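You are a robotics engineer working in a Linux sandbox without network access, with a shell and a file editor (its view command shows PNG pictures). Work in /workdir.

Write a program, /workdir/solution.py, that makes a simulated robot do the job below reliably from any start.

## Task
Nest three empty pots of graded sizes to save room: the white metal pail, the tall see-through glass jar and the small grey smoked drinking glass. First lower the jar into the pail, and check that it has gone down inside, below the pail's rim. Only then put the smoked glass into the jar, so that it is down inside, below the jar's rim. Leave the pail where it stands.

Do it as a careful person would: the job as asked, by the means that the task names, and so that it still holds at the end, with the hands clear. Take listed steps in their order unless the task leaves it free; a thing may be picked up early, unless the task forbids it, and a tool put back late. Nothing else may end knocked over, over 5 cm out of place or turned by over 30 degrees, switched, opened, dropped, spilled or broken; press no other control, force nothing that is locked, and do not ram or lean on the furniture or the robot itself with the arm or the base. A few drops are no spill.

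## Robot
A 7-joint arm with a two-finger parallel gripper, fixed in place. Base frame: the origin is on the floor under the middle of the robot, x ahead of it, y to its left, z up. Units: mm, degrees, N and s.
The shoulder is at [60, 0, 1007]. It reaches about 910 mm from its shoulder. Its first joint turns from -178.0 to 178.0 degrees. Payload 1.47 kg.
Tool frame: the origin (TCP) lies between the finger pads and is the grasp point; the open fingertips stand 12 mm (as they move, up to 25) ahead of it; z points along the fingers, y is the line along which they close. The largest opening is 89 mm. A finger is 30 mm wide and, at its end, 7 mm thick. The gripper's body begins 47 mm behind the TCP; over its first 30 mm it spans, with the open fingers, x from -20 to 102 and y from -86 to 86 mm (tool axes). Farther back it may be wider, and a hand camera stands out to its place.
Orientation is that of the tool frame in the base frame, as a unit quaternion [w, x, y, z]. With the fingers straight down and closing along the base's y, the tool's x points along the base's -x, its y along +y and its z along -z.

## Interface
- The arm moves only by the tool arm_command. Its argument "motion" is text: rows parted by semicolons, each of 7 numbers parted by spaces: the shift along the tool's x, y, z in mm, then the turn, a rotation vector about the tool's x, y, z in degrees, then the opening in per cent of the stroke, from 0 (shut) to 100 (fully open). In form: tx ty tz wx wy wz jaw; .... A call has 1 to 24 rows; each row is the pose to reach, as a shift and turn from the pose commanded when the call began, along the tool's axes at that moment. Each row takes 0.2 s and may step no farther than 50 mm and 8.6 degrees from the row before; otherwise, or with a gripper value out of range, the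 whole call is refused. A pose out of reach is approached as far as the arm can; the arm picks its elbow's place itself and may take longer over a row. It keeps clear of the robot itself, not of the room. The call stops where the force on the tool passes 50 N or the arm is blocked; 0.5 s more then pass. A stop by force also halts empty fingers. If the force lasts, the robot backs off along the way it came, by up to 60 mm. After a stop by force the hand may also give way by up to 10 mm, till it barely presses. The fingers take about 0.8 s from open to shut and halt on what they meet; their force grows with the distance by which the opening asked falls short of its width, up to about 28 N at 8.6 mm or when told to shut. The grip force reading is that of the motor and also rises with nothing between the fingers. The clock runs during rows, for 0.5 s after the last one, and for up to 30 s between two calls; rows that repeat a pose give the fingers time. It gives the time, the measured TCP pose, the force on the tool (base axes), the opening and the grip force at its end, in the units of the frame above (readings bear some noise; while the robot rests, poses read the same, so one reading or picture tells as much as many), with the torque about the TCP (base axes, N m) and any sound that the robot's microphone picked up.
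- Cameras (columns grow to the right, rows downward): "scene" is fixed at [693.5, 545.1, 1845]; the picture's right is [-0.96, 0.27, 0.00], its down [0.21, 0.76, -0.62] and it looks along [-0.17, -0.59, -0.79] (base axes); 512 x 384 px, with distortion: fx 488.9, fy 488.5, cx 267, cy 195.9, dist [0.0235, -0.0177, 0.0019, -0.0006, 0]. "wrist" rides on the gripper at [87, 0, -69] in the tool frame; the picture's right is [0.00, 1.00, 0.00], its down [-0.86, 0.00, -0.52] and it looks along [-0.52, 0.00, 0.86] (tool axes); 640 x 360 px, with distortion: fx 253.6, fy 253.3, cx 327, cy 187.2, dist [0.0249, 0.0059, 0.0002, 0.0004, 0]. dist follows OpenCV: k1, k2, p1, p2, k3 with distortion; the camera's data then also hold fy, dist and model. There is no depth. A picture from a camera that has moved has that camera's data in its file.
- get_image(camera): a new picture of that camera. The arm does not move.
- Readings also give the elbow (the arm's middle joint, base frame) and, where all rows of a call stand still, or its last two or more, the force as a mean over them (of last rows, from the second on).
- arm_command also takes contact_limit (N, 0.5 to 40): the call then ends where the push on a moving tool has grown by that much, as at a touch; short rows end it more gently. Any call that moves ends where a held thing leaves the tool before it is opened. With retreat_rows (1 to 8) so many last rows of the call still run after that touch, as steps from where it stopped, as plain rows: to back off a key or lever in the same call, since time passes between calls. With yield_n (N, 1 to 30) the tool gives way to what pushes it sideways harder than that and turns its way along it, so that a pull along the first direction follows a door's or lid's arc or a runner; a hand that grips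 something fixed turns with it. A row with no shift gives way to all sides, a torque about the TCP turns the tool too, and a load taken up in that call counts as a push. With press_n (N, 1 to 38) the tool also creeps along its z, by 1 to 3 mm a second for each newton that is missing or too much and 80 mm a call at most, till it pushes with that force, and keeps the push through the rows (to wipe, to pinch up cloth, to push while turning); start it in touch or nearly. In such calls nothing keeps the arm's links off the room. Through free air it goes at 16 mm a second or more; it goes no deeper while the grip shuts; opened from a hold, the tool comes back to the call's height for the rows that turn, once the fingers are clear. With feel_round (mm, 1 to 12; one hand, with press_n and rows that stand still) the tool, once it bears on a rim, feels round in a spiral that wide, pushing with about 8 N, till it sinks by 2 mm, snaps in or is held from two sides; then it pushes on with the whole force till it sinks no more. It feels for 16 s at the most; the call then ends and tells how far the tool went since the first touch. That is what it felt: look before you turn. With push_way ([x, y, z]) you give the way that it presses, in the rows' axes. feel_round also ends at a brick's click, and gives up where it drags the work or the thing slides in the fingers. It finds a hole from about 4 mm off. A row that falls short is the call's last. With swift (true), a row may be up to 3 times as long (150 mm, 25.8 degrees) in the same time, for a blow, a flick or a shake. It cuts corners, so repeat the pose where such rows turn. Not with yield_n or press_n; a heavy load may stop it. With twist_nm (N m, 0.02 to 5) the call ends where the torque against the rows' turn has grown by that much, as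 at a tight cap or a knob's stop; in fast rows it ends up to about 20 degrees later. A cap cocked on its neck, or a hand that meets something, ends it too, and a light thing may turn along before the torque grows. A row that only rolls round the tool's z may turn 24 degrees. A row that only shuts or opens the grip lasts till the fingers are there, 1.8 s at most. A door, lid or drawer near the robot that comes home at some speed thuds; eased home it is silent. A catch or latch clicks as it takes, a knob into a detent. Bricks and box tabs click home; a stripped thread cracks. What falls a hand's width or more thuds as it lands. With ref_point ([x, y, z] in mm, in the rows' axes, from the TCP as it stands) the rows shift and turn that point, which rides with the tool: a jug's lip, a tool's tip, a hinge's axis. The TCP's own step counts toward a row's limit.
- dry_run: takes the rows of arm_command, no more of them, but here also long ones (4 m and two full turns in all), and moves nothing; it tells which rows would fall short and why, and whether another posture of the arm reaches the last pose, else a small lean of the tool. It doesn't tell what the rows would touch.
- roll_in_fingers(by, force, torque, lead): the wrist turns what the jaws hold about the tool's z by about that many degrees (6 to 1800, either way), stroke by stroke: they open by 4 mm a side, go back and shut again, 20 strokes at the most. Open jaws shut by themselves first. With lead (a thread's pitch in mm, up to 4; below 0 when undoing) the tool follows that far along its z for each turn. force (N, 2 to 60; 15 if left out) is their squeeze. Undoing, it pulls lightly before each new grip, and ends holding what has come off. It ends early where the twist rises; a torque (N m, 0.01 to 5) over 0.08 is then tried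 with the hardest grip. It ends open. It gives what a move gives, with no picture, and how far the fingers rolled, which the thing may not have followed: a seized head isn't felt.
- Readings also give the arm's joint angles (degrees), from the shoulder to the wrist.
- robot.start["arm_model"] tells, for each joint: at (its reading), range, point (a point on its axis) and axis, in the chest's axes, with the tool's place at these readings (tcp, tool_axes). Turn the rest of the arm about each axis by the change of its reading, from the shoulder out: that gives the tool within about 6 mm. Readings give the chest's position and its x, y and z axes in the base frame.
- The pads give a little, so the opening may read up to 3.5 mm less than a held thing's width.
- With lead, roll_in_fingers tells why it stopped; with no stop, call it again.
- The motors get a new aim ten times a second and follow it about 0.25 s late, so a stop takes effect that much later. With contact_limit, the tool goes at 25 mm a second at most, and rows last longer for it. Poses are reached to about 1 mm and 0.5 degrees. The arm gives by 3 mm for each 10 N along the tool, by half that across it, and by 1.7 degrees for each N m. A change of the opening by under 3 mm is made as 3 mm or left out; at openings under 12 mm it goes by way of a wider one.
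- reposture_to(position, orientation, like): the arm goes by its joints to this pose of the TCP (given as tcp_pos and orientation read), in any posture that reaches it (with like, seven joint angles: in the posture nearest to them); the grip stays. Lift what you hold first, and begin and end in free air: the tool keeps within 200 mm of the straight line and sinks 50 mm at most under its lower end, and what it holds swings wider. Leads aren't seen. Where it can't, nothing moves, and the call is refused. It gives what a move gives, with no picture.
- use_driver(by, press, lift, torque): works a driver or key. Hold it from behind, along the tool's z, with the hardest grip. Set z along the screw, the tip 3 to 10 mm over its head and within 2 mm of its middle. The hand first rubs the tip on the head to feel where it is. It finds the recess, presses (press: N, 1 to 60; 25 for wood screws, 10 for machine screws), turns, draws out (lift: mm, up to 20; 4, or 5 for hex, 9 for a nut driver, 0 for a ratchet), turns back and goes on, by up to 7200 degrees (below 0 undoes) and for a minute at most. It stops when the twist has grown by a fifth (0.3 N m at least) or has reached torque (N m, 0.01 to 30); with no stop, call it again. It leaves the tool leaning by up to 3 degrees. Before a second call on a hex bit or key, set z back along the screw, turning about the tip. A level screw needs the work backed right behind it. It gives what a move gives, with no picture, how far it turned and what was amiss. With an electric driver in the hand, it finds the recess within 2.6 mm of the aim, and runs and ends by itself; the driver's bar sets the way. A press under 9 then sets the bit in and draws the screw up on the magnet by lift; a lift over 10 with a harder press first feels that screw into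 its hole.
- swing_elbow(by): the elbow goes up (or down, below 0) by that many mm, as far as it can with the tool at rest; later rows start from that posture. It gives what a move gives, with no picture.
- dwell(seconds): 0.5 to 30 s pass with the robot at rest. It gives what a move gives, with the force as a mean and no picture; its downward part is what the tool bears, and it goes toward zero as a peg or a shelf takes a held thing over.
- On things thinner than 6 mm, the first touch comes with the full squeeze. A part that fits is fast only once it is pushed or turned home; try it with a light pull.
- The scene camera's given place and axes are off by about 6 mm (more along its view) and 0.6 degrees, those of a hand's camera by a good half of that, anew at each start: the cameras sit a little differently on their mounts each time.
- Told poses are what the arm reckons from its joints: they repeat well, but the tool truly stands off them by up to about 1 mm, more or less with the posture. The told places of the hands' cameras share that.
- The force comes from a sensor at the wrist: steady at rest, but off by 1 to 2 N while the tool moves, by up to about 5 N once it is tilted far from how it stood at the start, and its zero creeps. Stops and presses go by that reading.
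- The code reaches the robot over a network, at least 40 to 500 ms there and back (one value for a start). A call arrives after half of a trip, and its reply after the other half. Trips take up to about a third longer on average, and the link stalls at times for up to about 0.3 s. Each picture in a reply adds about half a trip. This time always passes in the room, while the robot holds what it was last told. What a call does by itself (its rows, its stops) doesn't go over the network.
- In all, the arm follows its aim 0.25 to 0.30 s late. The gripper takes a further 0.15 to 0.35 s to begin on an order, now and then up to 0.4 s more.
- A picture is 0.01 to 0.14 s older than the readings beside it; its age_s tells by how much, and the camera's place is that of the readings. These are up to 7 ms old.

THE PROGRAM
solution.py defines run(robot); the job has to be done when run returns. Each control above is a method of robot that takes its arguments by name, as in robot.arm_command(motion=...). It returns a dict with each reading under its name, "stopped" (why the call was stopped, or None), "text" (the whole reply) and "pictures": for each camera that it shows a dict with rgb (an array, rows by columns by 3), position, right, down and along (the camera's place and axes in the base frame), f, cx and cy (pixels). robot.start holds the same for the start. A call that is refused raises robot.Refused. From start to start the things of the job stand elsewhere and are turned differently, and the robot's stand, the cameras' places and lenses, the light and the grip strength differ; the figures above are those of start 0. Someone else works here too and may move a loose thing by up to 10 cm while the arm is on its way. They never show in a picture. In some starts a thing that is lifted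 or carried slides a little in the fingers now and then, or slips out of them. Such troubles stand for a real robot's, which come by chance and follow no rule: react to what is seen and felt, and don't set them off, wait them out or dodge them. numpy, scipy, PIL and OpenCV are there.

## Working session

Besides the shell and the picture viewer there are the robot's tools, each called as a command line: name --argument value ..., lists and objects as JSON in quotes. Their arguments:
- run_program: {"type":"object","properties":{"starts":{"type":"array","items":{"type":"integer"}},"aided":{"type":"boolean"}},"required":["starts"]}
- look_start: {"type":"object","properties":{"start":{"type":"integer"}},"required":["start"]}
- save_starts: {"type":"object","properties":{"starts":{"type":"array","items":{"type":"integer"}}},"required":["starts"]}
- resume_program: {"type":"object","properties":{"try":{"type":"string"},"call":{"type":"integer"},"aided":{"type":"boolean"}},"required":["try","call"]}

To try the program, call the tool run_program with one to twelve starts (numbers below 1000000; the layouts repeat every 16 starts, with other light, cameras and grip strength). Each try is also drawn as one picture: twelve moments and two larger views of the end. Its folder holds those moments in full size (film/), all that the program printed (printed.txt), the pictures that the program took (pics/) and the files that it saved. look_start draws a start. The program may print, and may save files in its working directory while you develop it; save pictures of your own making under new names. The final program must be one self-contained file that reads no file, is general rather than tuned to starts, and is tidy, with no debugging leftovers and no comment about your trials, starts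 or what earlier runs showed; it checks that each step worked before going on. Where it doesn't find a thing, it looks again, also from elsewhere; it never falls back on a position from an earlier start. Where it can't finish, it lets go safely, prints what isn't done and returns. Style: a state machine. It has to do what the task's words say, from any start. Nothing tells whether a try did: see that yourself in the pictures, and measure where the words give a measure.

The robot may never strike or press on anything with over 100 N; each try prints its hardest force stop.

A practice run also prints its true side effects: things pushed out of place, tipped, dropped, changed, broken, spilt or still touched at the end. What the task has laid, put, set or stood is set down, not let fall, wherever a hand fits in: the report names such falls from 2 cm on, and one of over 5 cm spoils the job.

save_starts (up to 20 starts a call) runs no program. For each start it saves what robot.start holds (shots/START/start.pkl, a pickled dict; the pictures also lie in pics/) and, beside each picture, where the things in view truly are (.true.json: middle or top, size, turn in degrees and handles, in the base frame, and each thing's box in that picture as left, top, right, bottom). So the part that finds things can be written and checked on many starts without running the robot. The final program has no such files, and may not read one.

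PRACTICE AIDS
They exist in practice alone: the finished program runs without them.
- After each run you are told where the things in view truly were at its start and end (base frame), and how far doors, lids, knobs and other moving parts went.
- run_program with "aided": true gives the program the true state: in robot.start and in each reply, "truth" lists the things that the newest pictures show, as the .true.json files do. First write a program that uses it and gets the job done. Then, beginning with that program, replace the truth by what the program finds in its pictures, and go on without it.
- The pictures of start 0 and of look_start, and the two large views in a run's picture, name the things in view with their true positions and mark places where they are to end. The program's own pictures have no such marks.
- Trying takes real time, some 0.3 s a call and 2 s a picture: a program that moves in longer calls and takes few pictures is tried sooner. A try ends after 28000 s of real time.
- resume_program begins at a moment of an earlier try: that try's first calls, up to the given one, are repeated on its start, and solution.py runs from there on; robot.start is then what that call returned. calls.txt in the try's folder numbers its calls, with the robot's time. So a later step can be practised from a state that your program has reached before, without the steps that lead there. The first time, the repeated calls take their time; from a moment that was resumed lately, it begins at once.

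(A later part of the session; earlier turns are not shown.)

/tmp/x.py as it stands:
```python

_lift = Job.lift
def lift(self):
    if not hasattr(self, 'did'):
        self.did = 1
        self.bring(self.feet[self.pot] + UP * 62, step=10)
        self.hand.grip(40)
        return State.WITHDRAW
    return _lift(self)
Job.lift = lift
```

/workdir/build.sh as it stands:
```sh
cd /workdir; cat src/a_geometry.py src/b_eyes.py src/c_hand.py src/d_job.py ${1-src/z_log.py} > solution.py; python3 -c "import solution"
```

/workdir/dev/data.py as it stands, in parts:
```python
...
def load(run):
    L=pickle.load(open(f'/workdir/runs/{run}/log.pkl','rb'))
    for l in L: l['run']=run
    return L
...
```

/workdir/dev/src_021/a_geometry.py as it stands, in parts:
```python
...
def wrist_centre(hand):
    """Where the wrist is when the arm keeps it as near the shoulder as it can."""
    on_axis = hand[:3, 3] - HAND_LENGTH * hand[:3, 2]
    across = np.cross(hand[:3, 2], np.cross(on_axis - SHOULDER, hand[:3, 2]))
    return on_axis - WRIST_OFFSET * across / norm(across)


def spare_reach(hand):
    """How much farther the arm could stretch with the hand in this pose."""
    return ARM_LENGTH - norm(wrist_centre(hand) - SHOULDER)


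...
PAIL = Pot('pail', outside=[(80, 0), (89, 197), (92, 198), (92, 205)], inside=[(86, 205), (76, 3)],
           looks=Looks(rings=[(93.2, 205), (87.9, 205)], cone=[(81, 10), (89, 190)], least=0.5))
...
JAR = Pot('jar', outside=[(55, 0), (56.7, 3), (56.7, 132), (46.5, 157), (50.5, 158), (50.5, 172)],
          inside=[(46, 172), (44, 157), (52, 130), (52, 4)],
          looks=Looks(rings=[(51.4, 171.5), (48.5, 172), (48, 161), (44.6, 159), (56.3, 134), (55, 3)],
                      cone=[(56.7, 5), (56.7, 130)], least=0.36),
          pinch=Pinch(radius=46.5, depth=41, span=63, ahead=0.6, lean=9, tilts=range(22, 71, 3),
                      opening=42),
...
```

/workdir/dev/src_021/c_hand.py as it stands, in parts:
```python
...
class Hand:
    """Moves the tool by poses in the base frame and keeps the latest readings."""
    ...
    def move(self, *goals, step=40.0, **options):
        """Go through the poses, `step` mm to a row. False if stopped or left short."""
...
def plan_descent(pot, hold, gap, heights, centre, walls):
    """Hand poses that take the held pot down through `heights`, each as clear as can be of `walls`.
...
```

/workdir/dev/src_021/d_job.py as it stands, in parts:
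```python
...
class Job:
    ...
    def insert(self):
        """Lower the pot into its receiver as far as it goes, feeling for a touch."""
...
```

```bash
cd /workdir && cat src/c_hand.py
```

```text
# ------------------------------------------------------------------------------------ motion

class Hand:
    """Moves the tool by poses in the base frame and keeps the latest readings."""

    MAX_ROWS, MAX_TURN = 24, 7.0

    def __init__(self, robot):
        self.robot, self.readings = robot, robot.start
        self.opening = STROKE

    @property
    def pose(self):
        w, x, y, z = self.readings['orientation']
        return pose(Rotation.from_quat([x, y, z, w]).as_matrix(), self.readings['tcp_pos'])

    @property
    def gap(self):
        return self.readings['finger_gap']

    def send(self, steps, **options):
        jaw = np.clip(100 * self.opening / STROKE, 0, 100)
        rows = [' '.join('%.2f' % v for v in (*step[:3, 3], *rotation_vector(step), jaw))
                for step in steps]
        self.readings = self.robot.arm_command(motion='; '.join(rows), **options)

    def move(self, *goals, step=40.0, **options):
        """Go through the poses, `step` mm to a row. False if stopped or left short."""
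        goals = list(goals)
        while goals:
            start = aim = self.pose
            steps = []
            while goals and len(steps) < self.MAX_ROWS:
                way = inv(aim) @ goals[0]
                rows = np.ceil(max(norm(way[:3, 3]) / step,
                                   norm(rotation_vector(way)) / self.MAX_TURN, 1))
                aim = between(aim, goals[0], 1 / rows)
                steps.append(inv(start) @ aim)
                if rows == 1:
                    goals.pop(0)
            self.send(steps, **options)
            if self.readings['stopped'] or norm((self.pose - aim)[:3, 3]) > 12:
                return False
        return True

    def grip(self, opening):
        self.opening = opening
        self.send([pose()] * 3)

    def unfold(self, goal):
        """Go to `goal` by the joints, into the elbow-up posture that reaches the whole counter."""
        x, y, z, w = Rotation.from_matrix(goal[:3, :3]).as_quat()
        self.readings = self.robot.reposture_to(
            position=goal[:3, 3].tolist(), orientation=[w, x, y, z],
            like=[azimuth(goal[:3, 3]), -30, 0, 80, 0, 65, 0])


# ---------------------------------------------------------------------------------- planning

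SAFE_HEIGHT = 1190.0    # of the TCP: the empty hand passes over every pot
ARM_RADIUS = 50.0
MAX_TIP = 20            # how far a carried pot may be tipped to gain reach
MAX_LEAN = 4            # how far it may lean to make room for a finger
MAX_NESTING_TILT = 36   # a hand tilted farther does not fit the pail's mouth

Grasp = namedtuple('Grasp', 'heading tilt side nests')


def viewpoint(target, distance, lean):
    """A hand pose from which the wrist camera looks down on `target`, leaning to one side."""
    for tilt in range(34, 70, 3):
        axes = hand_axes(azimuth(target), tilt, lean)
        hand = pose(axes, target - axes @ place(CAMERA, distance * UP))
        if spare_reach(hand) >= REACH_MARGIN:
            break
    return hand


def raised(hand):
    """The empty hand drawn back to a safe height, its fingers swung outward if reach demands."""
    hand = backed_off(hand, max(0, SAFE_HEIGHT - hand[2, 3]))
    for tilt in range(0, 40, 2):
        swung = hand @ pose(turn('y', tilt))
        if spare_reach(swung) >= REACH_MARGIN:
            break
    return swung


def carrying_pose(pot, hold, foot, heading):
    """The hand's pose that brings the held pot to `foot`, tipped only as far as reach demands.

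    `hold` is the pot's pose in the tool frame.
    """
    for tip in range(MAX_TIP + 1):
        lifted = foot + UP * pot.outside[0, 0] * np.sin(np.radians(tip))
        hand = pose(turn('z', heading) @ turn('y', -tip), lifted) @ inv(hold)
        if spare_reach(hand) >= REACH_MARGIN:
            break
    return hand


def best_heading(hold, foot):
    """The heading with which the upright pot is easiest to bring to `foot`, and the spare reach."""
    spare, heading = max((spare_reach(pose(turn('z', heading), foot) @ inv(hold)), heading)
                         for heading in azimuth(foot) + np.arange(-15, 16, 5))
    return heading, spare


def plan_grasp(pot, foot, goal, neighbours):
    """The best pinch on `pot` that the arm reaches, and whether it also serves at `goal`."""
    points = hand_points(pot.pinch.opening)
    options = []
    for aside, tilt, side in itertools.product(range(-60, 61, 15), pot.pinch.tilts, (1, -1)):
        heading = azimuth(foot) + aside
        hand = pot.pinch_pose(foot, heading, tilt, side)
        way = [backed_off(hand, rise) for rise in np.linspace(0, SAFE_HEIGHT - hand[2, 3], 5)]
        spare = min(spare_reach(p) for p in way)
        arm = np.linspace(wrist_centre(hand), SHOULDER, 16)
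        if spare < 2 or arm[0, 2] - ARM_RADIUS < COUNTER_TOP + 10:
            continue
        hold = inv(hand) @ pose(turn('z', heading), foot)
        nests = tilt <= MAX_NESTING_TILT and best_heading(hold, goal)[1] >= REACH_MARGIN
        swept = np.vstack([place(p, points) for p in way[:4]])
        room = min(min(other.clearance(swept - at).min(), other.clearance(arm - at).min() - ARM_RADIUS)
                   for other, at in neighbours)
        toward_goal = (hand[:3, 3] - foot)[:2] @ (goal - foot)[:2] > 0
        cost = (tilt + 0.15 * abs(aside) + 4 * (not toward_goal) + 40 * (not nests)
                + 2 * max(0, REACH_MARGIN - spare) + 0.5 * max(0, 25 - room) + 10 * max(0, 6 - room))
        options.append((cost, Grasp(heading, tilt, side, nests)))
    return min(options)[1] if options else None


def plan_descent(pot, hold, gap, heights, centre, walls):
    """Hand poses that take the held pot down through `heights`, each as clear as can be of `walls`.

    The pot may go off centre and lean a little to make room for the outer finger.
    Returns (pose, clearance) pairs.
    """
    heading = best_heading(hold, np.append(centre[:2], heights[0]))[0]
    ahead = turn('z', heading)[:, 0]
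    points = np.vstack([hand_points(gap), place(hold, pot.skin())])
    top = max(at[2] + wall.height for wall, at in walls)
    floor = max(at[2] for _, at in walls) + 20
    offset, lean, way = np.zeros(3), 0.0, []
    for height in heights:
        foot = np.append(centre[:2], height) + offset
        hand = carrying_pose(pot, hold, foot, heading)
        near = place(hand, points)
        near = near[(floor < near[:, 2]) & (near[:, 2] < top + 20)]

        def change(x, y, lean):
            axes = Rotation.from_rotvec(ahead * lean, degrees=True).as_matrix()
            return pose(axes, foot + [x, y, 0] - axes @ foot)

        def room(*trial):
            moved = place(change(*trial), near)
            return min(wall.clearance(moved - at).min() for wall, at in walls)

        def merit(trials):
            rooms = np.array([room(*trial) for trial in trials])
            leans = abs(trials[:, 2])
            return np.minimum(rooms, 4 + rooms / 5) - 0.5 * leans - 99 * (leans > MAX_LEAN)

        (x, y, lean), _ = climb(merit, (0, 0, lean), (2, 2, 1), halvings=2)
        offset += [x, y, 0]
        way.append((change(x, y, lean) @ hand, room(x, y, lean)))
    return way


def way_is_free(pot, start, end, neighbours):
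    """Whether the pot, carried from above `start` to above `end`, stays clear of the neighbours."""
    line = np.linspace(start[:2], end[:2], 12)
    return all(norm(line - at[:2], axis=1).min()
               >= min(pot.radius + other.radius + 25, norm(line[0] - at[:2]))
               for other, at in neighbours)


def nearer_stand(pot, foot, stands, neighbours):
    """A free place nearer the robot, between places known to bear a pot."""
    places = [foot + share * (stand - foot) for stand in stands for share in np.linspace(0.1, 1, 10)]
    places = [p for p in places if radius(p) < radius(foot) - 15
              and way_is_free(pot, foot, p, neighbours)]
    return min(places, key=lambda p: max(radius(p), 720) + 0.2 * norm(p - foot), default=None)
```

```bash
cd /workdir && cat src/d_job.py; cat src/z_log.py
```

```text
# ----------------------------------------------------------------------------- state machine

State = Enum('State', 'SURVEY INSPECT SEARCH APPROACH PINCH FETCH LIFT CARRY AIM INSERT RELEASE '
                      'PUT_BACK WITHDRAW GIVE_UP END')
# How often a state may be entered for one pot before the job is given up.
PATIENCE = {State.SURVEY: 5, State.INSPECT: 10, State.SEARCH: 20, State.PINCH: 14, State.AIM: 8}
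# Survey viewpoints as (distance from the shoulder, heading); later rounds look from elsewhere.
SURVEY_ROUNDS = (((400, 0), (400, 24), (400, 48), (400, -24), (400, -48)),
                 ((490, -65), (490, -35), (490, -12), (490, 12), (490, 35), (490, 65)))
RECEIVER = {JAR: PAIL, GLASS: JAR}
LIFT_HEIGHT = 50.0      # of the trial lift
CARRY_RADIUS = 620.0    # out to here a pot can be carried high without tipping it
CARRY_HEIGHT = COUNTER_TOP + PAIL.height + 32
EMPTY_GAP = 2.0


class Job:
    """Each state is a method that does one step, checks it and returns the next state."""

    def __init__(self, robot):
        self.robot, self.hand = robot, Hand(robot)
        self.eyes = Eyes(robot, self.hand)
        self.feet = {}          # where each pot was last seen standing
        self.stands = []        # every place where a pot has stood on the counter
        self.carried = set()    # pots that have been on their way to their receiver
        self.nested = set()     # pots that have been seen down inside it
        self.pot = JAR          # the pot being worked on
        self.grasp = None
        self.hold = None        # its pose in the tool frame, while it is held
        self.visits = Counter()

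    def run(self):
        state = State.SURVEY
        while state is not State.END:
            self.visits[self.pot, state] += 1
            if self.visits[self.pot, state] > PATIENCE.get(state, np.inf):
                state = State.GIVE_UP
            try:
                state = getattr(self, state.name.lower())()
            except self.robot.Refused as refusal:
                print('The robot refused a move:', refusal)
                state = State.END if state is State.GIVE_UP else State.GIVE_UP
        for pot, receiver in RECEIVER.items():
            print(f'{"Done" if pot in self.nested else "Not done"}: '
                  f'the {pot.name} down inside the {receiver.name}, below its rim.')

    # ---- looking

    def standing(self, *but):
        """The known pots with their poses, as the eyes are told of them."""
        return [(pot, pose(position=foot)) for pot, foot in self.feet.items() if pot not in but]

    def note(self, pot, foot):
        if foot is not None:
            self.feet[pot] = foot
            self.stands.append(foot)
        return foot is not None

    def survey(self):
        """Find every pot that stands on the counter."""
        again = bool(self.stands)
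        self.hand.opening = STROKE
        if not again:
            self.hand.unfold(pose(hand_axes(0, 25), polar(340, 0, 1330)))
        views = []
        for viewpoints in SURVEY_ROUNDS:
            for distance, heading in viewpoints:
                self.hand.move(pose(hand_axes(heading, 50), polar(distance, heading, 1340)))
                views.append(self.eyes.look())
            self.eyes.calibrate(views)
            self.feet = {pot: self.feet[pot] for pot in self.nested}
            for pot in (PAIL, JAR, GLASS):
                taken = [(foot, other.radius + 20) for other, foot in self.feet.items() if other not in self.nested]
                if pot not in self.nested:
                    self.note(pot, self.eyes.find(pot, views, polar(600, 0, COUNTER_TOP), 900, avoid=taken))
            if len(self.feet) == 3 and not again:
                break
        return State.INSPECT if PAIL in self.feet else State.SURVEY

    def inspect(self):
        """Look into the pail from both sides, check what is down inside, and choose the next pot."""
        self.hand.opening = STROKE
        distance = 250 - 15 * (self.visits[self.pot, State.INSPECT] % 3)
        views = []
        for lean in (16, -16):
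            self.hand.move(viewpoint(self.feet[PAIL] + UP * JAR.height, distance, lean))
            views.append(self.eyes.look())
        if not self.note(PAIL, self.eyes.find(PAIL, views, self.feet[PAIL], 120)):
            return State.SURVEY
        self.nested.clear()
        for pot, receiver in RECEIVER.items():
            self.pot, foot = pot, None
            if pot in self.carried:
                around = self.standing(pot, GLASS)
                foot = self.eyes.find_inside(pot, views, receiver, self.feet[receiver], around)
            if foot is None:
                return State.SEARCH
            if foot[2] + pot.height > self.feet[receiver][2] + receiver.height - 10:
                return State.GIVE_UP
            self.nested.add(pot)
            self.feet[pot] = np.append(foot[:2], self.feet[receiver][2] + receiver.floor)
        return State.END

    def search(self):
        """Look for the pot around the place where it last stood."""
        if self.pot not in self.feet:
            return State.SURVEY
        last = np.append(self.feet[self.pot][:2], COUNTER_TOP)
        pail = [(self.feet[PAIL], PAIL.radius + 20)]
        self.hand.opening = STROKE
        views = []
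        for lean in (0, 14, -14):
            self.hand.move(viewpoint(last + UP * JAR.height, 260, lean))
            views.append(self.eyes.look())
            if self.note(self.pot, self.eyes.find(self.pot, views, last, 160, avoid=pail)):
                return State.APPROACH
        return State.SURVEY

    # ---- picking up

    def pinch_pose(self):
        return self.pot.pinch_pose(self.feet[self.pot], *self.grasp[:3])

    def still_there(self):
        """Measure the pot's place again from where the hand is."""
        foot = self.eyes.find(self.pot, [self.eyes.look()], self.feet[self.pot], 120)
        if foot is None:
            return False
        moved = norm(foot - self.feet[self.pot])
        self.feet[self.pot] = foot
        return moved < 12

    def neighbours(self):
        return [(HANDLES if pot is PAIL else pot, foot) for pot, foot in self.feet.items()
                if pot is not self.pot and pot not in self.nested]

    def approach(self):
        """Bring the open fingers to just above the pot's rim."""
        goal = self.feet[RECEIVER[self.pot]] + UP * self.pot.release.aim
        self.grasp = plan_grasp(self.pot, self.feet[self.pot], goal, self.neighbours())
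        if self.grasp is None:
            return State.GIVE_UP
        self.hand.opening = self.pot.pinch.opening
        self.hand.move(raised(self.pinch_pose()))
        for above_rim in (70, 22):
            arrived = self.hand.move(backed_off(self.pinch_pose(), self.pot.pinch.depth + above_rim))
            if not arrived or not self.still_there():
                return State.WITHDRAW
        return State.PINCH

    def pinch(self):
        """Lower the fingers over the wall and shut them."""
        hand = self.pinch_pose()
        self.hand.move(backed_off(hand, self.pot.pinch.depth + 14))
        self.hand.move(hand, step=5, contact_limit=4)
        if self.hand.pose[2, 3] - hand[2, 3] > 5 or not self.still_there():
            return State.WITHDRAW
        self.hand.grip(0)
        if self.hand.gap < EMPTY_GAP:
            return State.WITHDRAW
        self.hold = inv(self.hand.pose) @ pose(turn('z', self.grasp.heading), self.feet[self.pot])
        return State.LIFT if self.grasp.nests else State.FETCH

    def fetch(self):
        """Ease a pot that stands too far off to a nearer place, just clear of the counter."""
        foot, hand = self.feet[self.pot], self.hand.pose
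        nearer = nearer_stand(self.pot, foot, self.stands, self.neighbours())
        if nearer is None:
            self.let_go()
            return State.GIVE_UP
        way = nearer - foot
        self.hand.move(shifted(hand, 8 * UP + 4 * way / norm(way)), shifted(hand, 8 * UP + way),
                       step=4, contact_limit=12)
        self.hand.move(shifted(self.hand.pose, UP * (hand[2, 3] - self.hand.pose[2, 3])), step=2)
        self.feet[self.pot] = foot + (self.hand.pose - hand)[:3, 3] * [1, 1, 0]
        self.let_go()
        return State.WITHDRAW

    def bring(self, *feet, heading=None, step=25.0, **options):
        """Take the held pot's foot through these places."""
        aside = self.grasp.heading - azimuth(self.feet[self.pot])
        return self.hand.move(*(carrying_pose(self.pot, self.hold, foot,
                                              azimuth(foot) + aside if heading is None else heading)
                                for foot in feet), step=step, **options)

    def measure_hold(self, view):
        """Measure how the pot hangs in the fingers. False if it isn't there."""
        if self.hand.gap < EMPTY_GAP:
            return False
        hold = self.eyes.find_held(self.pot, view, self.hold, self.standing(self.pot))
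        if hold is not None:
            self.hold = hold
        return hold is not None

    def hold_is_firm(self):
        """Whether the fingers still have the wall about as deep and as straight as they took it."""
        depth = self.pot.height - place(inv(self.hold), FINGERTIP * UP)[2]
        taken = inv(self.pinch_pose())[:3, 2]
        swing = np.degrees(np.arccos(min(1.0, self.hold[:3, 2] @ taken)))
        return depth > self.pot.pinch.depth - 8 and swing < 12

    def lift(self):
        """Lift the pot a little and check the hold before going higher."""
        self.bring(self.feet[self.pot] + UP * LIFT_HEIGHT, step=10)
        if self.measure_hold(self.eyes.look()) and self.hold_is_firm():
            return State.CARRY
        return State.PUT_BACK

    # ---- nesting

    def way_up(self):
        """Waypoints for the foot from over the pot's stand to the carrying height, wide of the pail."""
        start = self.feet[self.pot]
        for swing in sorted(range(-30, 31, 3), key=abs):
            high = polar(min(radius(start), CARRY_RADIUS), azimuth(start) + swing, CARRY_HEIGHT)
            if way_is_free(self.pot, start, high, [(HANDLES, self.feet[PAIL])]):
                break
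        else:
            high = np.append(start[:2], CARRY_HEIGHT)
        return [start + UP * (GLASS.height + 25), high]

    def carry(self):
        """Raise the pot higher than the pail's rim."""
        self.carried.add(self.pot)
        self.bring(*self.way_up())
        return State.AIM if self.measure_hold(self.eyes.look()) else State.PUT_BACK

    def aim(self):
        """Hold the pot short of its receiver, where the camera sees both, and measure both."""
        pot, receiver = self.pot, RECEIVER[self.pot]
        mouth, pail = self.feet[receiver], self.feet[PAIL]
        tries = self.visits[pot, State.AIM] - 1
        short = polar(radius(mouth) - 65, azimuth(mouth) + (0, 3, -3)[tries % 3], CARRY_HEIGHT)
        self.bring(short, heading=best_heading(self.hold, mouth + UP * PAIL.height)[0])
        view = self.eyes.look()
        if not self.measure_hold(view):
            return State.PUT_BACK
        held = [(pot, self.hand.pose @ self.hold)]
        if not self.note(PAIL, self.eyes.find(PAIL, [view], pail, 120, held)):
            return State.AIM
        moved = self.feet[PAIL] - pail
        if receiver is JAR:
            self.feet[JAR] = mouth + moved
            foot = self.eyes.find(JAR, [view], mouth + moved, 20, held + self.standing(JAR, GLASS))
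            if foot is None:
                return State.AIM
            self.feet[JAR] = foot
        return State.INSERT if norm(moved) < 15 else State.AIM

    def insert(self):
        """Lower the pot into its receiver as far as it goes, feeling for a touch."""
        pot, receiver = self.pot, RECEIVER[self.pot]
        at = self.feet[receiver]
        floor, rim = at[2] + receiver.floor, at[2] + receiver.height
        over = np.append(at[:2], self.feet[PAIL][2] + PAIL.height + 18)
        self.bring(over, heading=best_heading(self.hold, over)[0])
        above = self.hand.pose
        walls = [(wall, self.feet[wall]) for wall in {PAIL, receiver}]
        way = plan_descent(pot, self.hold, self.hand.gap + 6,
                           np.append(np.arange(rim - 8, floor + 6, -6), floor + 2), at, walls)
        way = [hand for hand, _ in itertools.takewhile(lambda level: level[1] > -1, way)]
        if way:
            self.hand.move(shifted(way[0], UP * 22), step=15)
            if self.hand.move(*way[:-2], step=6.5, contact_limit=3.5):
                overshoot = [shifted(way[-1], -8 * UP)] if receiver is PAIL else []
                self.hand.move(*way[-2:], *overshoot, step=2.2, contact_limit=3)
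        self.measure_hold(self.eyes.look())
        foot = (self.hand.pose @ self.hold)[:3, 3] - at
        if self.hand.gap < EMPTY_GAP or (foot[2] < pot.release.limit and norm(foot[:2]) < 30):
            return State.RELEASE
        self.hand.move(*[hand for hand in way[::-3] if hand[2, 3] > self.hand.pose[2, 3]], above,
                       step=15)
        return State.AIM

    # ---- letting go

    def let_go(self):
        """Open just enough to free the wall, and draw the fingers out of the pot."""
        self.hand.grip(self.hand.gap + 10)
        self.hold = None
        self.hand.move(backed_off(self.hand.pose, self.pot.pinch.depth + 12), step=6)

    def release(self):
        self.let_go()
        return State.WITHDRAW

    def put_back(self):
        """Set a held pot down on the counter at the place where it stood."""
        if self.hand.gap < EMPTY_GAP:
            return State.WITHDRAW
        foot = self.feet[self.pot]
        now = (self.hand.pose @ self.hold)[:3, 3]
        if now[2] > foot[2] + 2 * LIFT_HEIGHT:
            self.bring(polar(min(radius(now), CARRY_RADIUS), azimuth(now), CARRY_HEIGHT),
                       *self.way_up()[::-1])
        if self.bring(foot + UP * 10, heading=self.grasp.heading, step=5, contact_limit=3):
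            self.bring(foot - UP * 10, heading=self.grasp.heading, step=2, contact_limit=2.5)
        self.let_go()
        return State.WITHDRAW

    def withdraw(self):
        """Take the empty hand up and away, to see where the pot is now."""
        self.hold = None
        self.hand.move(raised(self.hand.pose), step=25)
        return State.INSPECT if self.pot in self.carried else State.SEARCH

    def give_up(self):
        if self.hold is not None:
            self.put_back()
        self.withdraw()
        return State.END


def run(robot):
    Job(robot).run()


# ======== development wrapper
import pickle, sys, time as _time
class Logged:
    def __init__(s, robot): s._r = robot; s.start = robot.start; s.Refused = robot.Refused; s.log = []; s.state = ''; s.job = None; s.n = 0; s.txt = open('trace.txt', 'w'); s.truth = None
    def p(s, *a): print(*a, file=s.txt, flush=True)
    def __getattr__(s, k):
        def call(**kw):
            r = getattr(s._r, k)(**kw); s.n += 1
            if k == 'get_image':
                pic = dict(r['pictures'][kw['camera']]); pic['rgb'] = cv2.imencode('.png', pic['rgb'])[1]
                j = s.job; s.truth = r.get('truth')
                s.log.append(dict(n=s.n, state=s.state, pot=j.pot.name, cam=kw['camera'], pic=pic, truth=r.get('truth'), pose=j.hand.pose, gap=j.hand.gap,
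                                  hold=None if j.hold is None else j.hold.copy(), feet={p.name: f.copy() for p, f in j.feet.items()}))
            elif r.get('stopped') or r.get('sound'):
                s.p('   call', s.n, 'stop:', (r['stopped'] or '')[:70], r.get('sound', ''), 'p', r['tcp_pos'], 'F', r['ft_force'], 'gap', r['finger_gap'])
            return r
        return call
def run(robot):
    lr = Logged(robot); job = Job(lr); lr.job = job; seq = []
    verdict = job.eyes.verdict
    def verd(what, pot, result, value):
        out = verdict(what, pot, result, value); err = ''
        t = [t for t in lr.truth or [] if {'pail': 'pail', 'jar': 'jar', 'smoked glass': 'smoked'}[pot.name] in t['name']]
        c = None if result is None else place(job.hand.pose @ result, UP * pot.height / 2) if what == 'held' else result + UP * pot.height / 2
        if t and c is not None: err = 'err %s' % np.round(c - t[0]['centre'], 1) + (' tilt %.0f/%s' % (np.degrees(np.arccos((job.hand.pose @ result)[2, 2])), t[0].get('tilt')) if what == 'held' else '')
        if what == 'held': err += ' stray %s' % np.round(job.hold[:3, :3].T @ (result - job.hold)[:3, 3], 1)
        lr.p('      ', lr.n, what, pot.name, '%.2f' % value, 'NONE' if out is None else '', None if c is None else np.round(c, 1), err)
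        return out
    job.eyes.verdict = verd
    def wrap(name):
        f = getattr(job, name)
        def g():
            lr.state = name; t = _time.process_time(); out = f(); seq.append(name[:4])
            lr.p(name, job.pot.name, '->', out.name, '| call', lr.n, 't', job.hand.readings['time_s'], 'cpu %.1f' % (_time.process_time() - t), 'p', job.hand.readings['tcp_pos'], 'gap', job.hand.gap,
                  tuple(round(float(v)) for v in job.grasp) if name == 'approach' and job.grasp else '')
            return out
        setattr(job, name, g)
    for st in State:
        if st is not State.END: wrap(st.name.lower())
    try: job.run()
    finally: pickle.dump(lr.log, open('log.pkl', 'wb')); print(' '.join(seq))
```

```bash
cd /workdir && ls runs | tail -30; cat runs/021_start208/trace.txt; cat runs/021_start208/calls.txt | cut -c1-260 | sed -n 1,80p
```

```text
017_start15
017_start3
018_start10
018_start15
018_start3
019_start100
019_start101
019_start102
019_start103
019_start104
019_start105
019_start107
019_start108
019_start109
019_start96
019_start97
019_start98
020_start116
021_start206
021_start207
021_start208
021_start209
021_start210
021_start211
021_start212
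021_start213
021_start214
021_start215
021_start222
021_start231
       11 find pail 1.07  [ 701.1  152.4 1028.5] 
       11 find jar 0.58  [ 792.4 -108.8 1012. ] 
       11 find smoked glass 0.86  [ 711.7 -243.7  960. ] 
survey jar -> INSPECT | call 11 t 15.7 cpu 4.7 p [326.7, -296.5, 1339.9] gap 88.8 
       15 find pail 1.01  [ 703.7  153.1 1028.5] 
inspect jar -> SEARCH | call 15 t 27.1 cpu 0.2 p [665.5, 107.6, 1221.9] gap 88.8 
       17 find jar 0.63  [ 791.9 -108.3 1012. ] 
search jar -> APPROACH | call 17 t 29.6 cpu 0.1 p [739.5, -100.2, 1248.9] gap 88.8 
       20 find jar 0.64  [ 791.9 -108.  1012. ] 
       22 find jar 0.56  [ 792.4 -107.8 1012. ] 
approach jar -> PINCH | call 22 t 35.1 cpu 0.7 p [769.2, -67.7, 1142.2] gap 42.0 (-8, 25, -1, 1)
       25 find jar 0.47  [ 792.4 -108.6 1012. ] 
pinch jar -> LIFT | call 26 t 42.4 cpu 0.1 p [800.4, -60.9, 1078.9] gap 12.0 
       28 held jar 0.51  [ 789.5 -106.6 1065.2]  stray [-0.8  0.7  1.5]
lift jar -> CARRY | call 28 t 44.3 cpu 0.3 p [795.8, -60.1, 1130.5] gap 12.0 
       30 held jar 0.44  [ 663.9  -89.7 1252.7]  stray [ 0.8 -0.4 -0.7]
carry jar -> AIM | call 30 t 47.8 cpu 0.3 p [664.5, -42.7, 1318.8] gap 12.0 
       32 held jar 0.48  [ 637.   138.2 1253.3]  stray [-0.2  2.2  0.6]
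       32 find pail 0.66  [ 703.6  153.6 1028.5] 
aim jar -> INSERT | call 32 t 51.1 cpu 0.3 p [624.0, 182.2, 1319.0] gap 12.0 
       36 held jar 0.52  [ 707.3  155.1 1146.5]  stray [ 5.8 -0.2  0.2]
insert jar -> AIM | call 37 t 63.1 cpu 0.6 p [666.5, 190.7, 1309.2] gap 11.2 
       39 held jar 0.46  [ 625.6  166.2 1252. ]  stray [ 0.7 -0.1 -0.5]
       39 find pail 0.67  [ 704.2  153.5 1028.5] 
aim jar -> INSERT | call 39 t 64.7 cpu 0.3 p [606.1, 208.1, 1317.7] gap 11.2 
       44 held jar 0.52  [ 705.   154.1 1129.4]  stray [-1.5 -0.6 -1.7]
insert jar -> AIM | call 45 t 79.0 cpu 0.5 p [663.5, 187.5, 1308.3] gap 11.2 
       47 held jar 0.54  [ 640.9  106.5 1254.4]  stray [1.7 0.9 1.8]
       47 find pail 0.74  [ 703.9  153.3 1028.5] 
aim jar -> INSERT | call 47 t 80.4 cpu 0.3 p [624.8, 148.4, 1320.6] gap 11.2 
   call 52 stop: stopped in row 8: the force on the tool changed by as much as was aske  p [700.5, 179.8, 1086.5] F [0.1, 0.4, -3.1] gap 10.4
       53 held jar 0.60  [ 714.3  138.2 1019.4]  stray [11.1  0.5  0. ]
insert jar -> RELEASE | call 53 t 98.1 cpu 0.5 p [700.5, 179.8, 1086.5] gap 10.4 
release jar -> WITHDRAW | call 55 t 103.3 cpu 0.0 p [682.1, 164.0, 1139.8] gap 20.0 
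withdraw jar -> INSPECT | call 56 t 104.7 cpu 0.0 p [662.5, 149.4, 1189.1] gap 20.0 
       60 find pail 1.01  [ 703.9  153.3 1028.5] 
       60 inside jar 0.64  [ 714.1  136.4 1014.9] 
inspect smoked glass -> SEARCH | call 60 t 108.7 cpu 0.3 p [667.1, 112.5, 1207.0] gap 88.8 
       62 find smoked glass 0.63  [ 709.  -242.2  960. ] 
search smoked glass -> APPROACH | call 62 t 111.9 cpu 0.1 p [668.4, -227.2, 1253.6] gap 88.8 
       65 find smoked glass 0.67  [ 711.2 -242.2  960. ] 
       67 find smoked glass 0.68  [ 711.2 -242.2  960. ] 
approach smoked glass -> PINCH | call 67 t 118.7 cpu 0.5 p [700.0, -208.3, 1039.8] gap 43.9 (-5, 15, -1, 1)
       70 find smoked glass 0.74  [ 711.6 -242.   960. ] 
pinch smoked glass -> LIFT | call 71 t 125.9 cpu 0.1 p [710.6, -212.4, 996.9] gap 9.6 
       73 held smoked glass 0.73  [ 712.4 -241.8 1011.7]  stray [ 1.5 -0.8  1.8]
lift smoked glass -> CARRY | call 73 t 127.9 cpu 0.2 p [710.3, -212.1, 1046.8] gap 9.6 
       75 held smoked glass 0.70  [ 639.5 -214.3 1199.2]  stray [-0.5  0.1 -0.2]
carry smoked glass -> AIM | call 75 t 131.2 cpu 0.2 p [635.8, -185.2, 1234.7] gap 9.6 
       77 held smoked glass 0.52  [ 650.6  123.  1195.6]  stray [-0.  -0.6 -0.8]
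       77 find pail 0.73  [ 703.3  152.7 1028.5] 
       77 find jar 0.60  [ 714.4  135.7 1015. ] 
aim smoked glass -> INSERT | call 77 t 135.4 cpu 0.3 p [633.2, 146.6, 1232.4] gap 9.6 
       82 held smoked glass 0.56  [ 721.   131.  1053.9]  stray [-0.1  0.  -0.3]
insert smoked glass -> RELEASE | call 82 t 146.2 cpu 0.7 p [704.2, 154.0, 1091.5] gap 9.6 
release smoked glass -> WITHDRAW | call 84 t 150.6 cpu 0.0 p [697.2, 150.5, 1124.3] gap 19.2 
withdraw smoked glass -> INSPECT | call 85 t 151.9 cpu 0.0 p [680.8, 144.1, 1189.3] gap 19.2 
       89 find pail 0.99  [ 703.5  153.2 1028.5] 
       89 inside jar 0.63  [ 713.4  140.6 1015.6] 
       89 inside smoked glass 0.71  [722.3 157.  965.8] 
inspect smoked glass -> END | call 89 t 155.7 cpu 0.4 p [667.0, 108.5, 1222.2] gap 88.8 
1 3.7 s reposture_to
2 5.3 s arm_command
3 5.6 s get_image
4 7.5 s arm_command
5 7.8 s get_image
6 9.7 s arm_command
7 10.0 s get_image
8 13.5 s arm_command
9 13.8 s get_image
10 15.7 s arm_command
11 16.0 s get_image
12 25.0 s arm_command
13 25.2 s get_image
14 27.1 s arm_command
15 27.4 s get_image
16 29.6 s arm_command
17 29.8 s get_image
18 32.5 s arm_command
19 33.5 s arm_command
20 33.7 s get_image
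21 35.1 s arm_command
22 35.3 s get_image
23 36.5 s arm_command
24 39.9 s arm_command
25 40.1 s get_image
26 42.4 s arm_command
27 44.3 s arm_command
28 44.6 s get_image
29 47.8 s arm_command
30 48.0 s get_image
31 51.1 s arm_command
32 51.4 s get_image
33 53.1 s arm_command
34 54.5 s arm_command
35 59.9 s arm_command
36 60.1 s get_image
37 63.1 s arm_command
38 64.7 s arm_command
39 64.9 s get_image
40 67.0 s arm_command
41 68.4 s arm_command
42 74.2 s arm_command
43 75.6 s arm_command
44 75.8 s get_image
45 79.0 s arm_command
46 80.4 s arm_command
47 80.7 s get_image
48 82.5 s arm_command
49 84.0 s arm_command
50 89.7 s arm_command
51 95.7 s arm_command
52 98.1 s arm_command
53 98.3 s get_image
54 100.5 s arm_command
55 103.3 s arm_command
56 104.7 s arm_command
57 106.5 s arm_command
58 106.8 s get_image
59 108.7 s arm_command
60 108.9 s get_image
61 111.9 s arm_command
62 112.2 s get_image
63 114.7 s arm_command
64 116.9 s arm_command
65 117.2 s get_image
66 118.7 s arm_command
67 119.0 s get_image
68 120.3 s arm_command
69 123.5 s arm_command
70 123.7 s get_image
71 125.9 s arm_command
72 127.9 s arm_command
73 128.1 s get_image
74 131.2 s arm_command
75 131.5 s get_image
76 135.4 s arm_command
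77 135.6 s get_image
78 137.5 s arm_command
79 139.5 s arm_command
80 144.1 s arm_command
```

```bash
cd /workdir && cat dev/data.py; cat dev/h0.py; ls dev dev/v | head -80; cat runs/021_start209/trace.txt
```

```text
import pickle, glob, cv2, numpy as np
def load(run):
    L=pickle.load(open(f'/workdir/runs/{run}/log.pkl','rb'))
    for l in L: l['run']=run
    return L
def pic(l):
    p=dict(l['pic']); p['rgb']=cv2.imdecode(p['rgb'],1); return p
def sheet(ims,cols,name,size=None):
    if size: ims=[cv2.resize(im,size,interpolation=cv2.INTER_AREA) for im in ims]
    while len(ims)%cols: ims.append(np.zeros_like(ims[0]))
    cv2.imwrite(f'/workdir/dev/v/{name}.png',np.vstack([np.hstack(ims[i:i+cols]) for i in range(0,len(ims),cols)])[...,::-1])
import sys,time; sys.path.insert(0,'/workdir/dev')
from data import *
from collections import defaultdict
exec(open('/workdir/src/a_geometry.py').read()+open('/workdir/src/b_eyes.py').read())
np.set_printoptions(suppress=True,linewidth=200)
RUNS=['014_start3']+[f'015_start{s}' for s in (0,1,2,4,5,6,7,8)]+[f'016_start{s}' for s in (5,9,10,11,12,13,14,15)]
KEY={'pail':'pail','jar':'jar','smoked glass':'smoked'}
POT={p.name:p for p in (PAIL,JAR,GLASS)}
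def truth(l,pot):
    for t in l['truth'] or []:
        if KEY[pot.name] in t['name']: return t
def tfoot(l,pot):
    t=truth(l,pot)
    return None if t is None else np.array(t['centre'])-UP*pot.height/2
class Replay(Eyes):
    def __init__(s,run):
        s.mount=CAMERA; s.L=[l for l in load(run) if l['cam']=='wrist']
        s.survey=[s.view(l) for l in itertools.takewhile(lambda l:l['state']=='survey',s.L)]
        s.hand=type('H',(),dict(gap=s.L[0]['gap'])); s.calibrate(s.survey)
    def view(s,l,holding=False): return View(pic(l),s.mount,l['gap'])
dev:
c1.py
data.py
delta.pkl
e1.py
e10.py
e2.py
e3.py
e4.py
e5.py
e6.py
e7.py
e8.py
e9.py
h0.py
h1.py
h2.py
h3.py
lib0.py
shape.py
shift.pkl
src_021
t1.py
t2.py
v
vis0.py
vis1.py
vis2.py
vis3.py
w0.py
w1.py
w2.py
w3.py
w4.py
w5.py
w6.py

dev/v:
a.png
all12.png
b.png
s1.png
s2.png
scene0.png
scene1.png
wrist0.png
wrist1.png
       11 find pail 0.80  [ 526.3  131.2 1028.5] 
       11 find jar 0.50  [ 814.3 -115.6 1012. ] 
       11 find smoked glass 0.61  [ 551.9 -106.   960. ] 
survey jar -> INSPECT | call 11 t 13.7 cpu 4.5 p [327.5, -297.8, 1339.8] gap 88.8 
       15 find pail 0.91  [ 526.5  129.8 1028.5] 
inspect jar -> SEARCH | call 15 t 22.9 cpu 0.2 p [492.7, 85.4, 1221.6] gap 88.8 
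       17 find jar 0.65  [ 813.8 -113.1 1012. ] 
search jar -> APPROACH | call 17 t 26.5 cpu 0.1 p [759.8, -108.7, 1250.0] gap 88.8 
       20 find jar 0.62  [ 813.5 -113.6 1012. ] 
       22 find jar 0.56  [ 814.2 -113.7 1012. ] 
approach jar -> PINCH | call 22 t 31.2 cpu 0.5 p [787.8, -72.0, 1141.4] gap 42.0 (-9, 28, -1, 1)
       25 find jar 0.45  [ 814.6 -113.9 1012. ] 
pinch jar -> LIFT | call 26 t 37.4 cpu 0.1 p [822.2, -67.8, 1077.8] gap 13.7 
       28 held jar 0.49  [ 812.9 -113.5 1066. ]  stray [3.5 0.  1.2]
lift jar -> CARRY | call 28 t 39.2 cpu 0.3 p [814.4, -65.9, 1130.1] gap 13.7 
       30 held jar 0.50  [ 668.3  -92.  1252. ]  stray [ 0.2  0.3 -0. ]
carry jar -> AIM | call 30 t 42.3 cpu 0.3 p [669.5, -44.9, 1316.4] gap 13.7 
       32 held jar 0.46  [ 461.7  111.8 1249.1]  stray [-4.  -0.2  0.4]
       32 find pail 0.69  [ 524.9  130.7 1028.5] 
aim jar -> INSERT | call 32 t 46.0 cpu 0.3 p [445.3, 155.7, 1313.3] gap 13.7 
   call 37 stop: stopped in row 7: the force on the tool changed by as much as was aske  p [523.0, 158.6, 1086.7] F [-0.2, -0.1, -3.5] gap 13.2
       38 held jar 0.64  [ 542.6  121.3 1019.9]  stray [9.  1.3 0.5]
insert jar -> RELEASE | call 38 t 60.6 cpu 0.6 p [523.0, 158.6, 1086.7] gap 13.2 
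release jar -> WITHDRAW | call 40 t 65.3 cpu 0.0 p [499.8, 136.3, 1140.2] gap 23.5 
withdraw jar -> INSPECT | call 41 t 66.5 cpu 0.0 p [476.4, 116.3, 1189.7] gap 23.5 
       45 find pail 0.96  [ 526.3  130.2 1028.5] 
       45 inside jar 0.63  [ 540.6  119.8 1013.2] 
inspect smoked glass -> SEARCH | call 45 t 69.8 cpu 0.3 p [490.5, 89.0, 1207.4] gap 88.8 
       47 find smoked glass 0.61  [ 550.3 -106.5  960. ] 
search smoked glass -> APPROACH | call 47 t 71.8 cpu 0.1 p [505.8, -97.1, 1252.4] gap 88.8 
       50 find smoked glass 0.58  [ 552.3 -106.7  960. ] 
       52 find smoked glass 0.53  [ 574.  -125.8  960. ] 
approach smoked glass -> WITHDRAW | call 52 t 76.3 cpu 0.5 p [531.5, -136.2, 1038.7] gap 43.9 (-12, 15, 1, 1)
withdraw smoked glass -> SEARCH | call 53 t 78.5 cpu 0.0 p [489.7, -137.7, 1189.3] gap 43.9 
       55 find smoked glass 0.57  [ 597.4 -147.1  960. ] 
search smoked glass -> APPROACH | call 55 t 80.2 cpu 0.1 p [528.8, -114.6, 1252.3] gap 88.3 
       58 find smoked glass 0.82  [ 597.3 -145.9  960. ] 
       60 find smoked glass 0.73  [ 597.5 -146.6  960. ] 
approach smoked glass -> PINCH | call 60 t 84.8 cpu 0.5 p [592.9, -109.9, 1038.8] gap 43.7 (-15, 15, -1, 1)
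       63 find smoked glass 0.67  [ 597.6 -146.3  960. ] 
pinch smoked glass -> LIFT | call 64 t 89.7 cpu 0.1 p [602.6, -116.3, 998.2] gap 9.6 
       66 held smoked glass 0.70  [ 600.9 -148.2 1011.2]  stray [ 6.9 -1.8  1.1]
lift smoked glass -> CARRY | call 66 t 91.3 cpu 0.2 p [601.9, -116.4, 1048.4] gap 9.1 
       68 held smoked glass 0.70  [ 600.3 -146.9 1195.2]  stray [ 4.9  0.3 -1.5]
carry smoked glass -> AIM | call 68 t 93.8 cpu 0.2 p [601.0, -116.4, 1235.4] gap 8.4 
       70 held smoked glass 0.47  [ 478.5  107.2 1196.6]  stray [ 6.2  2.1 -0.5]
       70 find pail 0.74  [ 526.   130.2 1028.5] 
       70 find jar 0.59  [ 543.   119.8 1015. ] 
aim smoked glass -> INSERT | call 70 t 97.1 cpu 0.3 p [458.3, 127.9, 1237.9] gap 7.2 
       75 held smoked glass 0.40 NONE [ 546.8  106.3 1029.2]  stray [-4.1  0.5 -1.2]
insert smoked glass -> RELEASE | call 75 t 107.7 cpu 0.8 p [533.9, 128.4, 1073.7] gap 7.2 
release smoked glass -> WITHDRAW | call 77 t 111.1 cpu 0.0 p [533.6, 127.4, 1106.4] gap 17.5 
withdraw smoked glass -> INSPECT | call 78 t 112.7 cpu 0.0 p [532.7, 125.8, 1189.2] gap 17.5 
       82 find pail 0.99  [ 526.5  130.  1028.5] 
       82 inside jar 0.59  [ 540.9  119.2 1013.2] 
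       82 inside smoked glass 0.61  [538.4 131.9 967.4] 
inspect smoked glass -> END | call 82 t 116.3 cpu 0.4 p [492.2, 84.4, 1222.6] gap 88.8 
```

```bash
cd /workdir && cat > dev/i1.py <<'EOF'
import sys; sys.path.insert(0,'/workdir/dev')
from data import *
exec(open('/workdir/src/a_geometry.py').read()+open('/workdir/src/c_hand.py').read())
np.set_printoptions(suppress=True,linewidth=200,precision=1)
L=load('021_start208')
for i,l in enumerate(L):
    if l['state']=='insert' and l['pot']=='jar':
        hold=l['hold']; at=l['feet']['pail']; gap=L[i-1]['gap']
        floor,rim=at[2]+PAIL.floor,at[2]+PAIL.height
        way=plan_descent(JAR,hold,gap+6,np.append(np.arange(rim-8,floor+6,-6),floor+2),at,[(PAIL,at)])
        print('call',l['n'],'pose',l['pose'][:3,3], 'axes z',l['pose'][:3,2]*100)
        for h,c in way[::2]:
            f=h@hold
            print('   ',h[:3,3],'foot',f[:3,3]-at,'tip %.0f'%np.degrees(np.arccos(f[2,2])),'room %.1f'%c,'spare %.0f'%spare_reach(h), 'wc',wrist_centre(h), 'dev', np.round(np.degrees(Rotation.from_matrix((inv(h)@l['pose'])[:3,:3]).magnitude()),1))
EOF
python3 dev/i1.py
```

```text
call 36 pose [ 691.8  198.3 1211.9] axes z [ 34.7  27.2 -89.8]
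    [ 676.4  193.4 1279.4] foot [  1.5   0.5 202.7] tip 6 room 29.4 spare 14 wc [ 504.6  101.5 1449.2] dev 6.5
    [ 680.4  194.6 1265.9] foot [  0.5   0.  188.8] tip 4 room 28.1 spare 11 wc [ 514.4  104.4 1442.3] dev 4.5
    [ 682.9  195.9 1253.1] foot [  0.5   0.5 175.9] tip 3 room 27.8 spare 13 wc [ 519.9  106.7 1432.7] dev 3.5
    [ 685.4  196.3 1240.2] foot [  0.5   0.  162.9] tip 2 room 27.0 spare 15 wc [ 525.4  108.1 1423. ] dev 2.5
    [ 689.9  197.9 1226.3] foot [  0.   0. 149.] tip nan room 26.3 spare 12 wc [ 536.1  111.7 1415.2] dev 0.5
    [ 689.9  197.9 1214.3] foot [  0.   0. 137.] tip nan room 26.3 spare 20 wc [ 536.   111.8 1403.3] dev 0.5
    [ 689.9  197.9 1202.3] foot [  0.   0. 125.] tip nan room 25.3 spare 27 wc [ 536.   112.  1391.3] dev 0.5
    [ 689.9  197.9 1190.3] foot [  0.   0. 113.] tip nan room 24.7 spare 34 wc [ 535.9  112.2 1379.3] dev 0.5
    [ 689.9  197.9 1178.3] foot [  0.   0. 101.] tip nan room 24.3 spare 42 wc [ 535.8  112.4 1367.4] dev 0.5
    [ 690.9  196.9 1166.3] foot [ 1. -1. 89.] tip nan room 21.9 spare 48 wc [ 536.7  111.7 1355.4] dev 0.5
    [ 690.9  194.4 1154.3] foot [ 1.  -3.5 77. ] tip nan room 19.7 spare 55 wc [ 536.6  109.7 1343.5] dev 0.5
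    [ 692.4  194.4 1142.3] foot [ 2.5 -3.5 65. ] tip nan room 17.9 spare 61 wc [ 538.   109.9 1331.5] dev 0.5
    [ 692.4  193.9 1130.3] foot [ 2.5 -4.  53. ] tip nan room 17.3 spare 67 wc [ 537.9  109.7 1319.6] dev 0.5
    [ 692.4  193.4 1118.3] foot [ 2.5 -4.5 41. ] tip nan room 16.1 spare 74 wc [ 537.8  109.4 1307.6] dev 0.5
    [ 695.4  188.4 1106.3] foot [ 5.5 -9.5 29. ] tip nan room 9.4 spare 78 wc [ 540.5  105.3 1295.8] dev 0.5
    [ 697.9  180.5 1095.7] foot [  6.5 -13.   17. ] tip 2 room 5.4 spare 83 wc [ 544.6   92.7 1284.3] dev 1.6
    [ 701.5  181.1 1084.2] foot [  9.5 -10.5   5. ] tip 2 room 5.1 spare 85 wc [ 548.9   91.1 1272.4] dev 2.3
call 44 pose [ 692.2  198.1 1196.9] axes z [ 31.5  26.2 -91.2]
    [ 672.   191.3 1281.2] foot [  1.5   0.5 204.7] tip 8 room 29.7 spare 14 wc [ 501.8   98.7 1452.2] dev 8.2
    [ 677.   193.  1267.9] foot [  1.5   0.5 190.7] tip 6 room 28.3 spare 11 wc [ 512.6  102.2 1445.4] dev 6.2
    [ 679.   193.8 1255.2] foot [  1.    0.5 177.8] tip 5 room 27.8 spare 13 wc [ 517.6  104.  1435.9] dev 5.2
    [ 681.5  194.2 1242.4] foot [  1.    0.  164.8] tip 4 room 26.7 spare 15 wc [ 523.1  105.4 1426.3] dev 4.2
    [ 686.   195.8 1228.7] foot [  0.5   0.  150.9] tip 2 room 26.2 spare 12 wc [ 533.9  109.  1418.7] dev 2.2
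    [ 688.   196.7 1215.8] foot [  0.   0. 138.] tip 1 room 26.0 spare 14 wc [ 539.   110.8 1408.8] dev 1.2
    [ 690.5  197.5 1202.9] foot [  0.   0. 125.] tip 0 room 25.3 spare 16 wc [ 544.8  112.8 1398.7] dev 0.2
    [ 690.5  197.5 1190.9] foot [  0.   0. 113.] tip 0 room 24.7 spare 23 wc [ 544.7  113.  1386.8] dev 0.2
    [ 690.5  197.5 1178.9] foot [  0.   0. 101.] tip 0 room 24.3 spare 30 wc [ 544.6  113.2 1374.8] dev 0.2
    [ 690.5  196.5 1166.9] foot [ 0. -1. 89.] tip 0 room 22.3 spare 37 wc [ 544.5  112.4 1362.8] dev 0.2
    [ 691.5  194.5 1154.9] foot [ 1. -3. 77.] tip 0 room 20.1 spare 44 wc [ 545.4  110.9 1350.9] dev 0.2
    [ 691.5  194.  1142.9] foot [ 1.  -3.5 65. ] tip 0 room 18.6 spare 51 wc [ 545.3  110.6 1338.9] dev 0.2
    [ 691.5  193.5 1130.9] foot [ 1. -4. 53.] tip 0 room 18.0 spare 57 wc [ 545.2  110.4 1327. ] dev 0.2
    [ 693.   194.  1118.9] foot [ 2.5 -3.5 41. ] tip 0 room 16.9 spare 62 wc [ 546.6  111.1 1315. ] dev 0.2
    [ 694.5  188.5 1106.9] foot [ 4. -9. 29.] tip 0 room 10.6 spare 68 wc [ 547.9  106.4 1303.2] dev 0.2
    [ 697.9  181.5 1095.6] foot [  6.5 -13.5  17. ] tip 1 room 5.1 spare 72 wc [ 552.    97.  1291.5] dev 1.0
    [ 700.7  180.9 1084.4] foot [  8.5 -11.5   5. ] tip 2 room 5.2 spare 75 wc [ 555.9   93.5 1279.7] dev 2.0
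call 53 pose [ 700.5  179.8 1086.5] axes z [ 32.9  25.6 -90.9]
    [ 675.6  193.5 1281.1] foot [  2.    0.5 204.7] tip 8 room 29.7 spare 14 wc [ 499.9  110.2 1451.4] dev 8.4
    [ 679.7  194.2 1267.8] foot [  1.    0.  190.7] tip 6 room 28.1 spare 11 wc [ 510.   112.2 1444.6] dev 6.5
    [ 682.3  195.3 1255.1] foot [  1.    0.5 177.8] tip 5 room 27.7 spare 13 wc [ 515.6  114.  1435.1] dev 5.5
    [ 684.8  195.4 1242.3] foot [  1.    0.  164.8] tip 4 room 26.8 spare 16 wc [ 521.3  114.9 1425.4] dev 4.5
    [ 689.5  196.6 1228.6] foot [  0.5   0.  150.9] tip 2 room 26.2 spare 12 wc [ 532.3  117.4 1417.9] dev 2.7
    [ 691.6  197.2 1215.7] foot [  0.   0. 138.] tip 1 room 26.0 spare 14 wc [ 537.6  118.8 1407.9] dev 2.0
    [ 694.1  197.8 1202.8] foot [  0.   0. 125.] tip 0 room 25.3 spare 16 wc [ 543.5  120.2 1397.9] dev 1.6
    [ 694.1  197.8 1190.8] foot [  0.   0. 113.] tip 0 room 24.7 spare 23 wc [ 543.4  120.4 1385.9] dev 1.6
    [ 694.1  197.8 1178.8] foot [  0.   0. 101.] tip 0 room 24.3 spare 30 wc [ 543.4  120.5 1373.9] dev 1.6
    [ 694.6  197.3 1166.8] foot [ 0.5 -0.5 89. ] tip 0 room 22.6 spare 37 wc [ 543.8  120.2 1361.9] dev 1.6
    [ 695.6  195.3 1154.8] foot [ 1.5 -2.5 77. ] tip 0 room 20.2 spare 43 wc [ 544.7  118.6 1350. ] dev 1.6
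    [ 694.1  194.3 1142.8] foot [ 0.  -3.5 65. ] tip 0 room 18.8 spare 52 wc [ 543.1  117.8 1338. ] dev 1.6
    [ 694.1  193.8 1130.8] foot [ 0. -4. 53.] tip 0 room 18.1 spare 58 wc [ 543.   117.6 1326. ] dev 1.6
    [ 696.6  194.3 1118.8] foot [ 2.5 -3.5 41. ] tip 0 room 17.0 spare 62 wc [ 545.4  118.3 1314.1] dev 1.6
    [ 697.6  188.8 1106.8] foot [ 3.5 -9.  29. ] tip 0 room 10.7 spare 69 wc [ 546.2  113.5 1302.2] dev 1.6
    [ 701.8  182.3 1095.5] foot [  7. -13.  17.] tip 1 room 5.2 spare 73 wc [ 550.8  104.5 1290.4] dev 0.6
    [ 700.7  179.8 1084.1] foot [  5.5 -13.5   5. ] tip 2 room 5.0 spare 80 wc [ 550.3   99.9 1278.4] dev 0.4/workdir/dev/i1.py:14: RuntimeWarning: invalid value encountered in arccos
  print('   ',h[:3,3],'foot',f[:3,3]-at,'tip %.0f'%np.degrees(np.arccos(f[2,2])),'room %.1f'%c,'spare %.0f'%spare_reach(h), 'wc',wrist_centre(h), 'dev', np.round(np.degrees(Rotation.from_matrix((inv(h)@l['pose'])[:3,:3]).magnitude()),1))
```

```bash
cd /workdir && python3 - <<'EOF'
import sys; sys.path.insert(0,'dev')
from data import *
L=load('021_start208')
l=[l for l in L if l['n']==36][0]
open('/tmp/x.py','w').write(f'''
def run(robot):
    np.set_printoptions(suppress=True,precision=1)
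    hold=np.array({l['hold'].tolist()}); at=np.array({l['feet']['pail'].tolist()})
    hand=Hand(robot); hand.opening=0
    floor,rim=at[2]+PAIL.floor,at[2]+PAIL.height
    way=[h for h,_ in plan_descent(JAR,hold,18,np.append(np.arange(rim-8,floor+6,-6),floor+2),at,[(PAIL,at)])]
    send=hand.send
    def s(steps,**k):
        p=hand.pose; send(steps,**k); print('aim',(p@steps[-1])[:3,3],'rows',len(steps)); print(hand.readings['text'][:900])
    hand.send=s
    print(robot.start['text'][:700])
    print(hand.move(*way[:-2],step=6.5,contact_limit=3.5))
''')
EOF
sh build.sh /tmp/x.py
```

```text
(no output)
```

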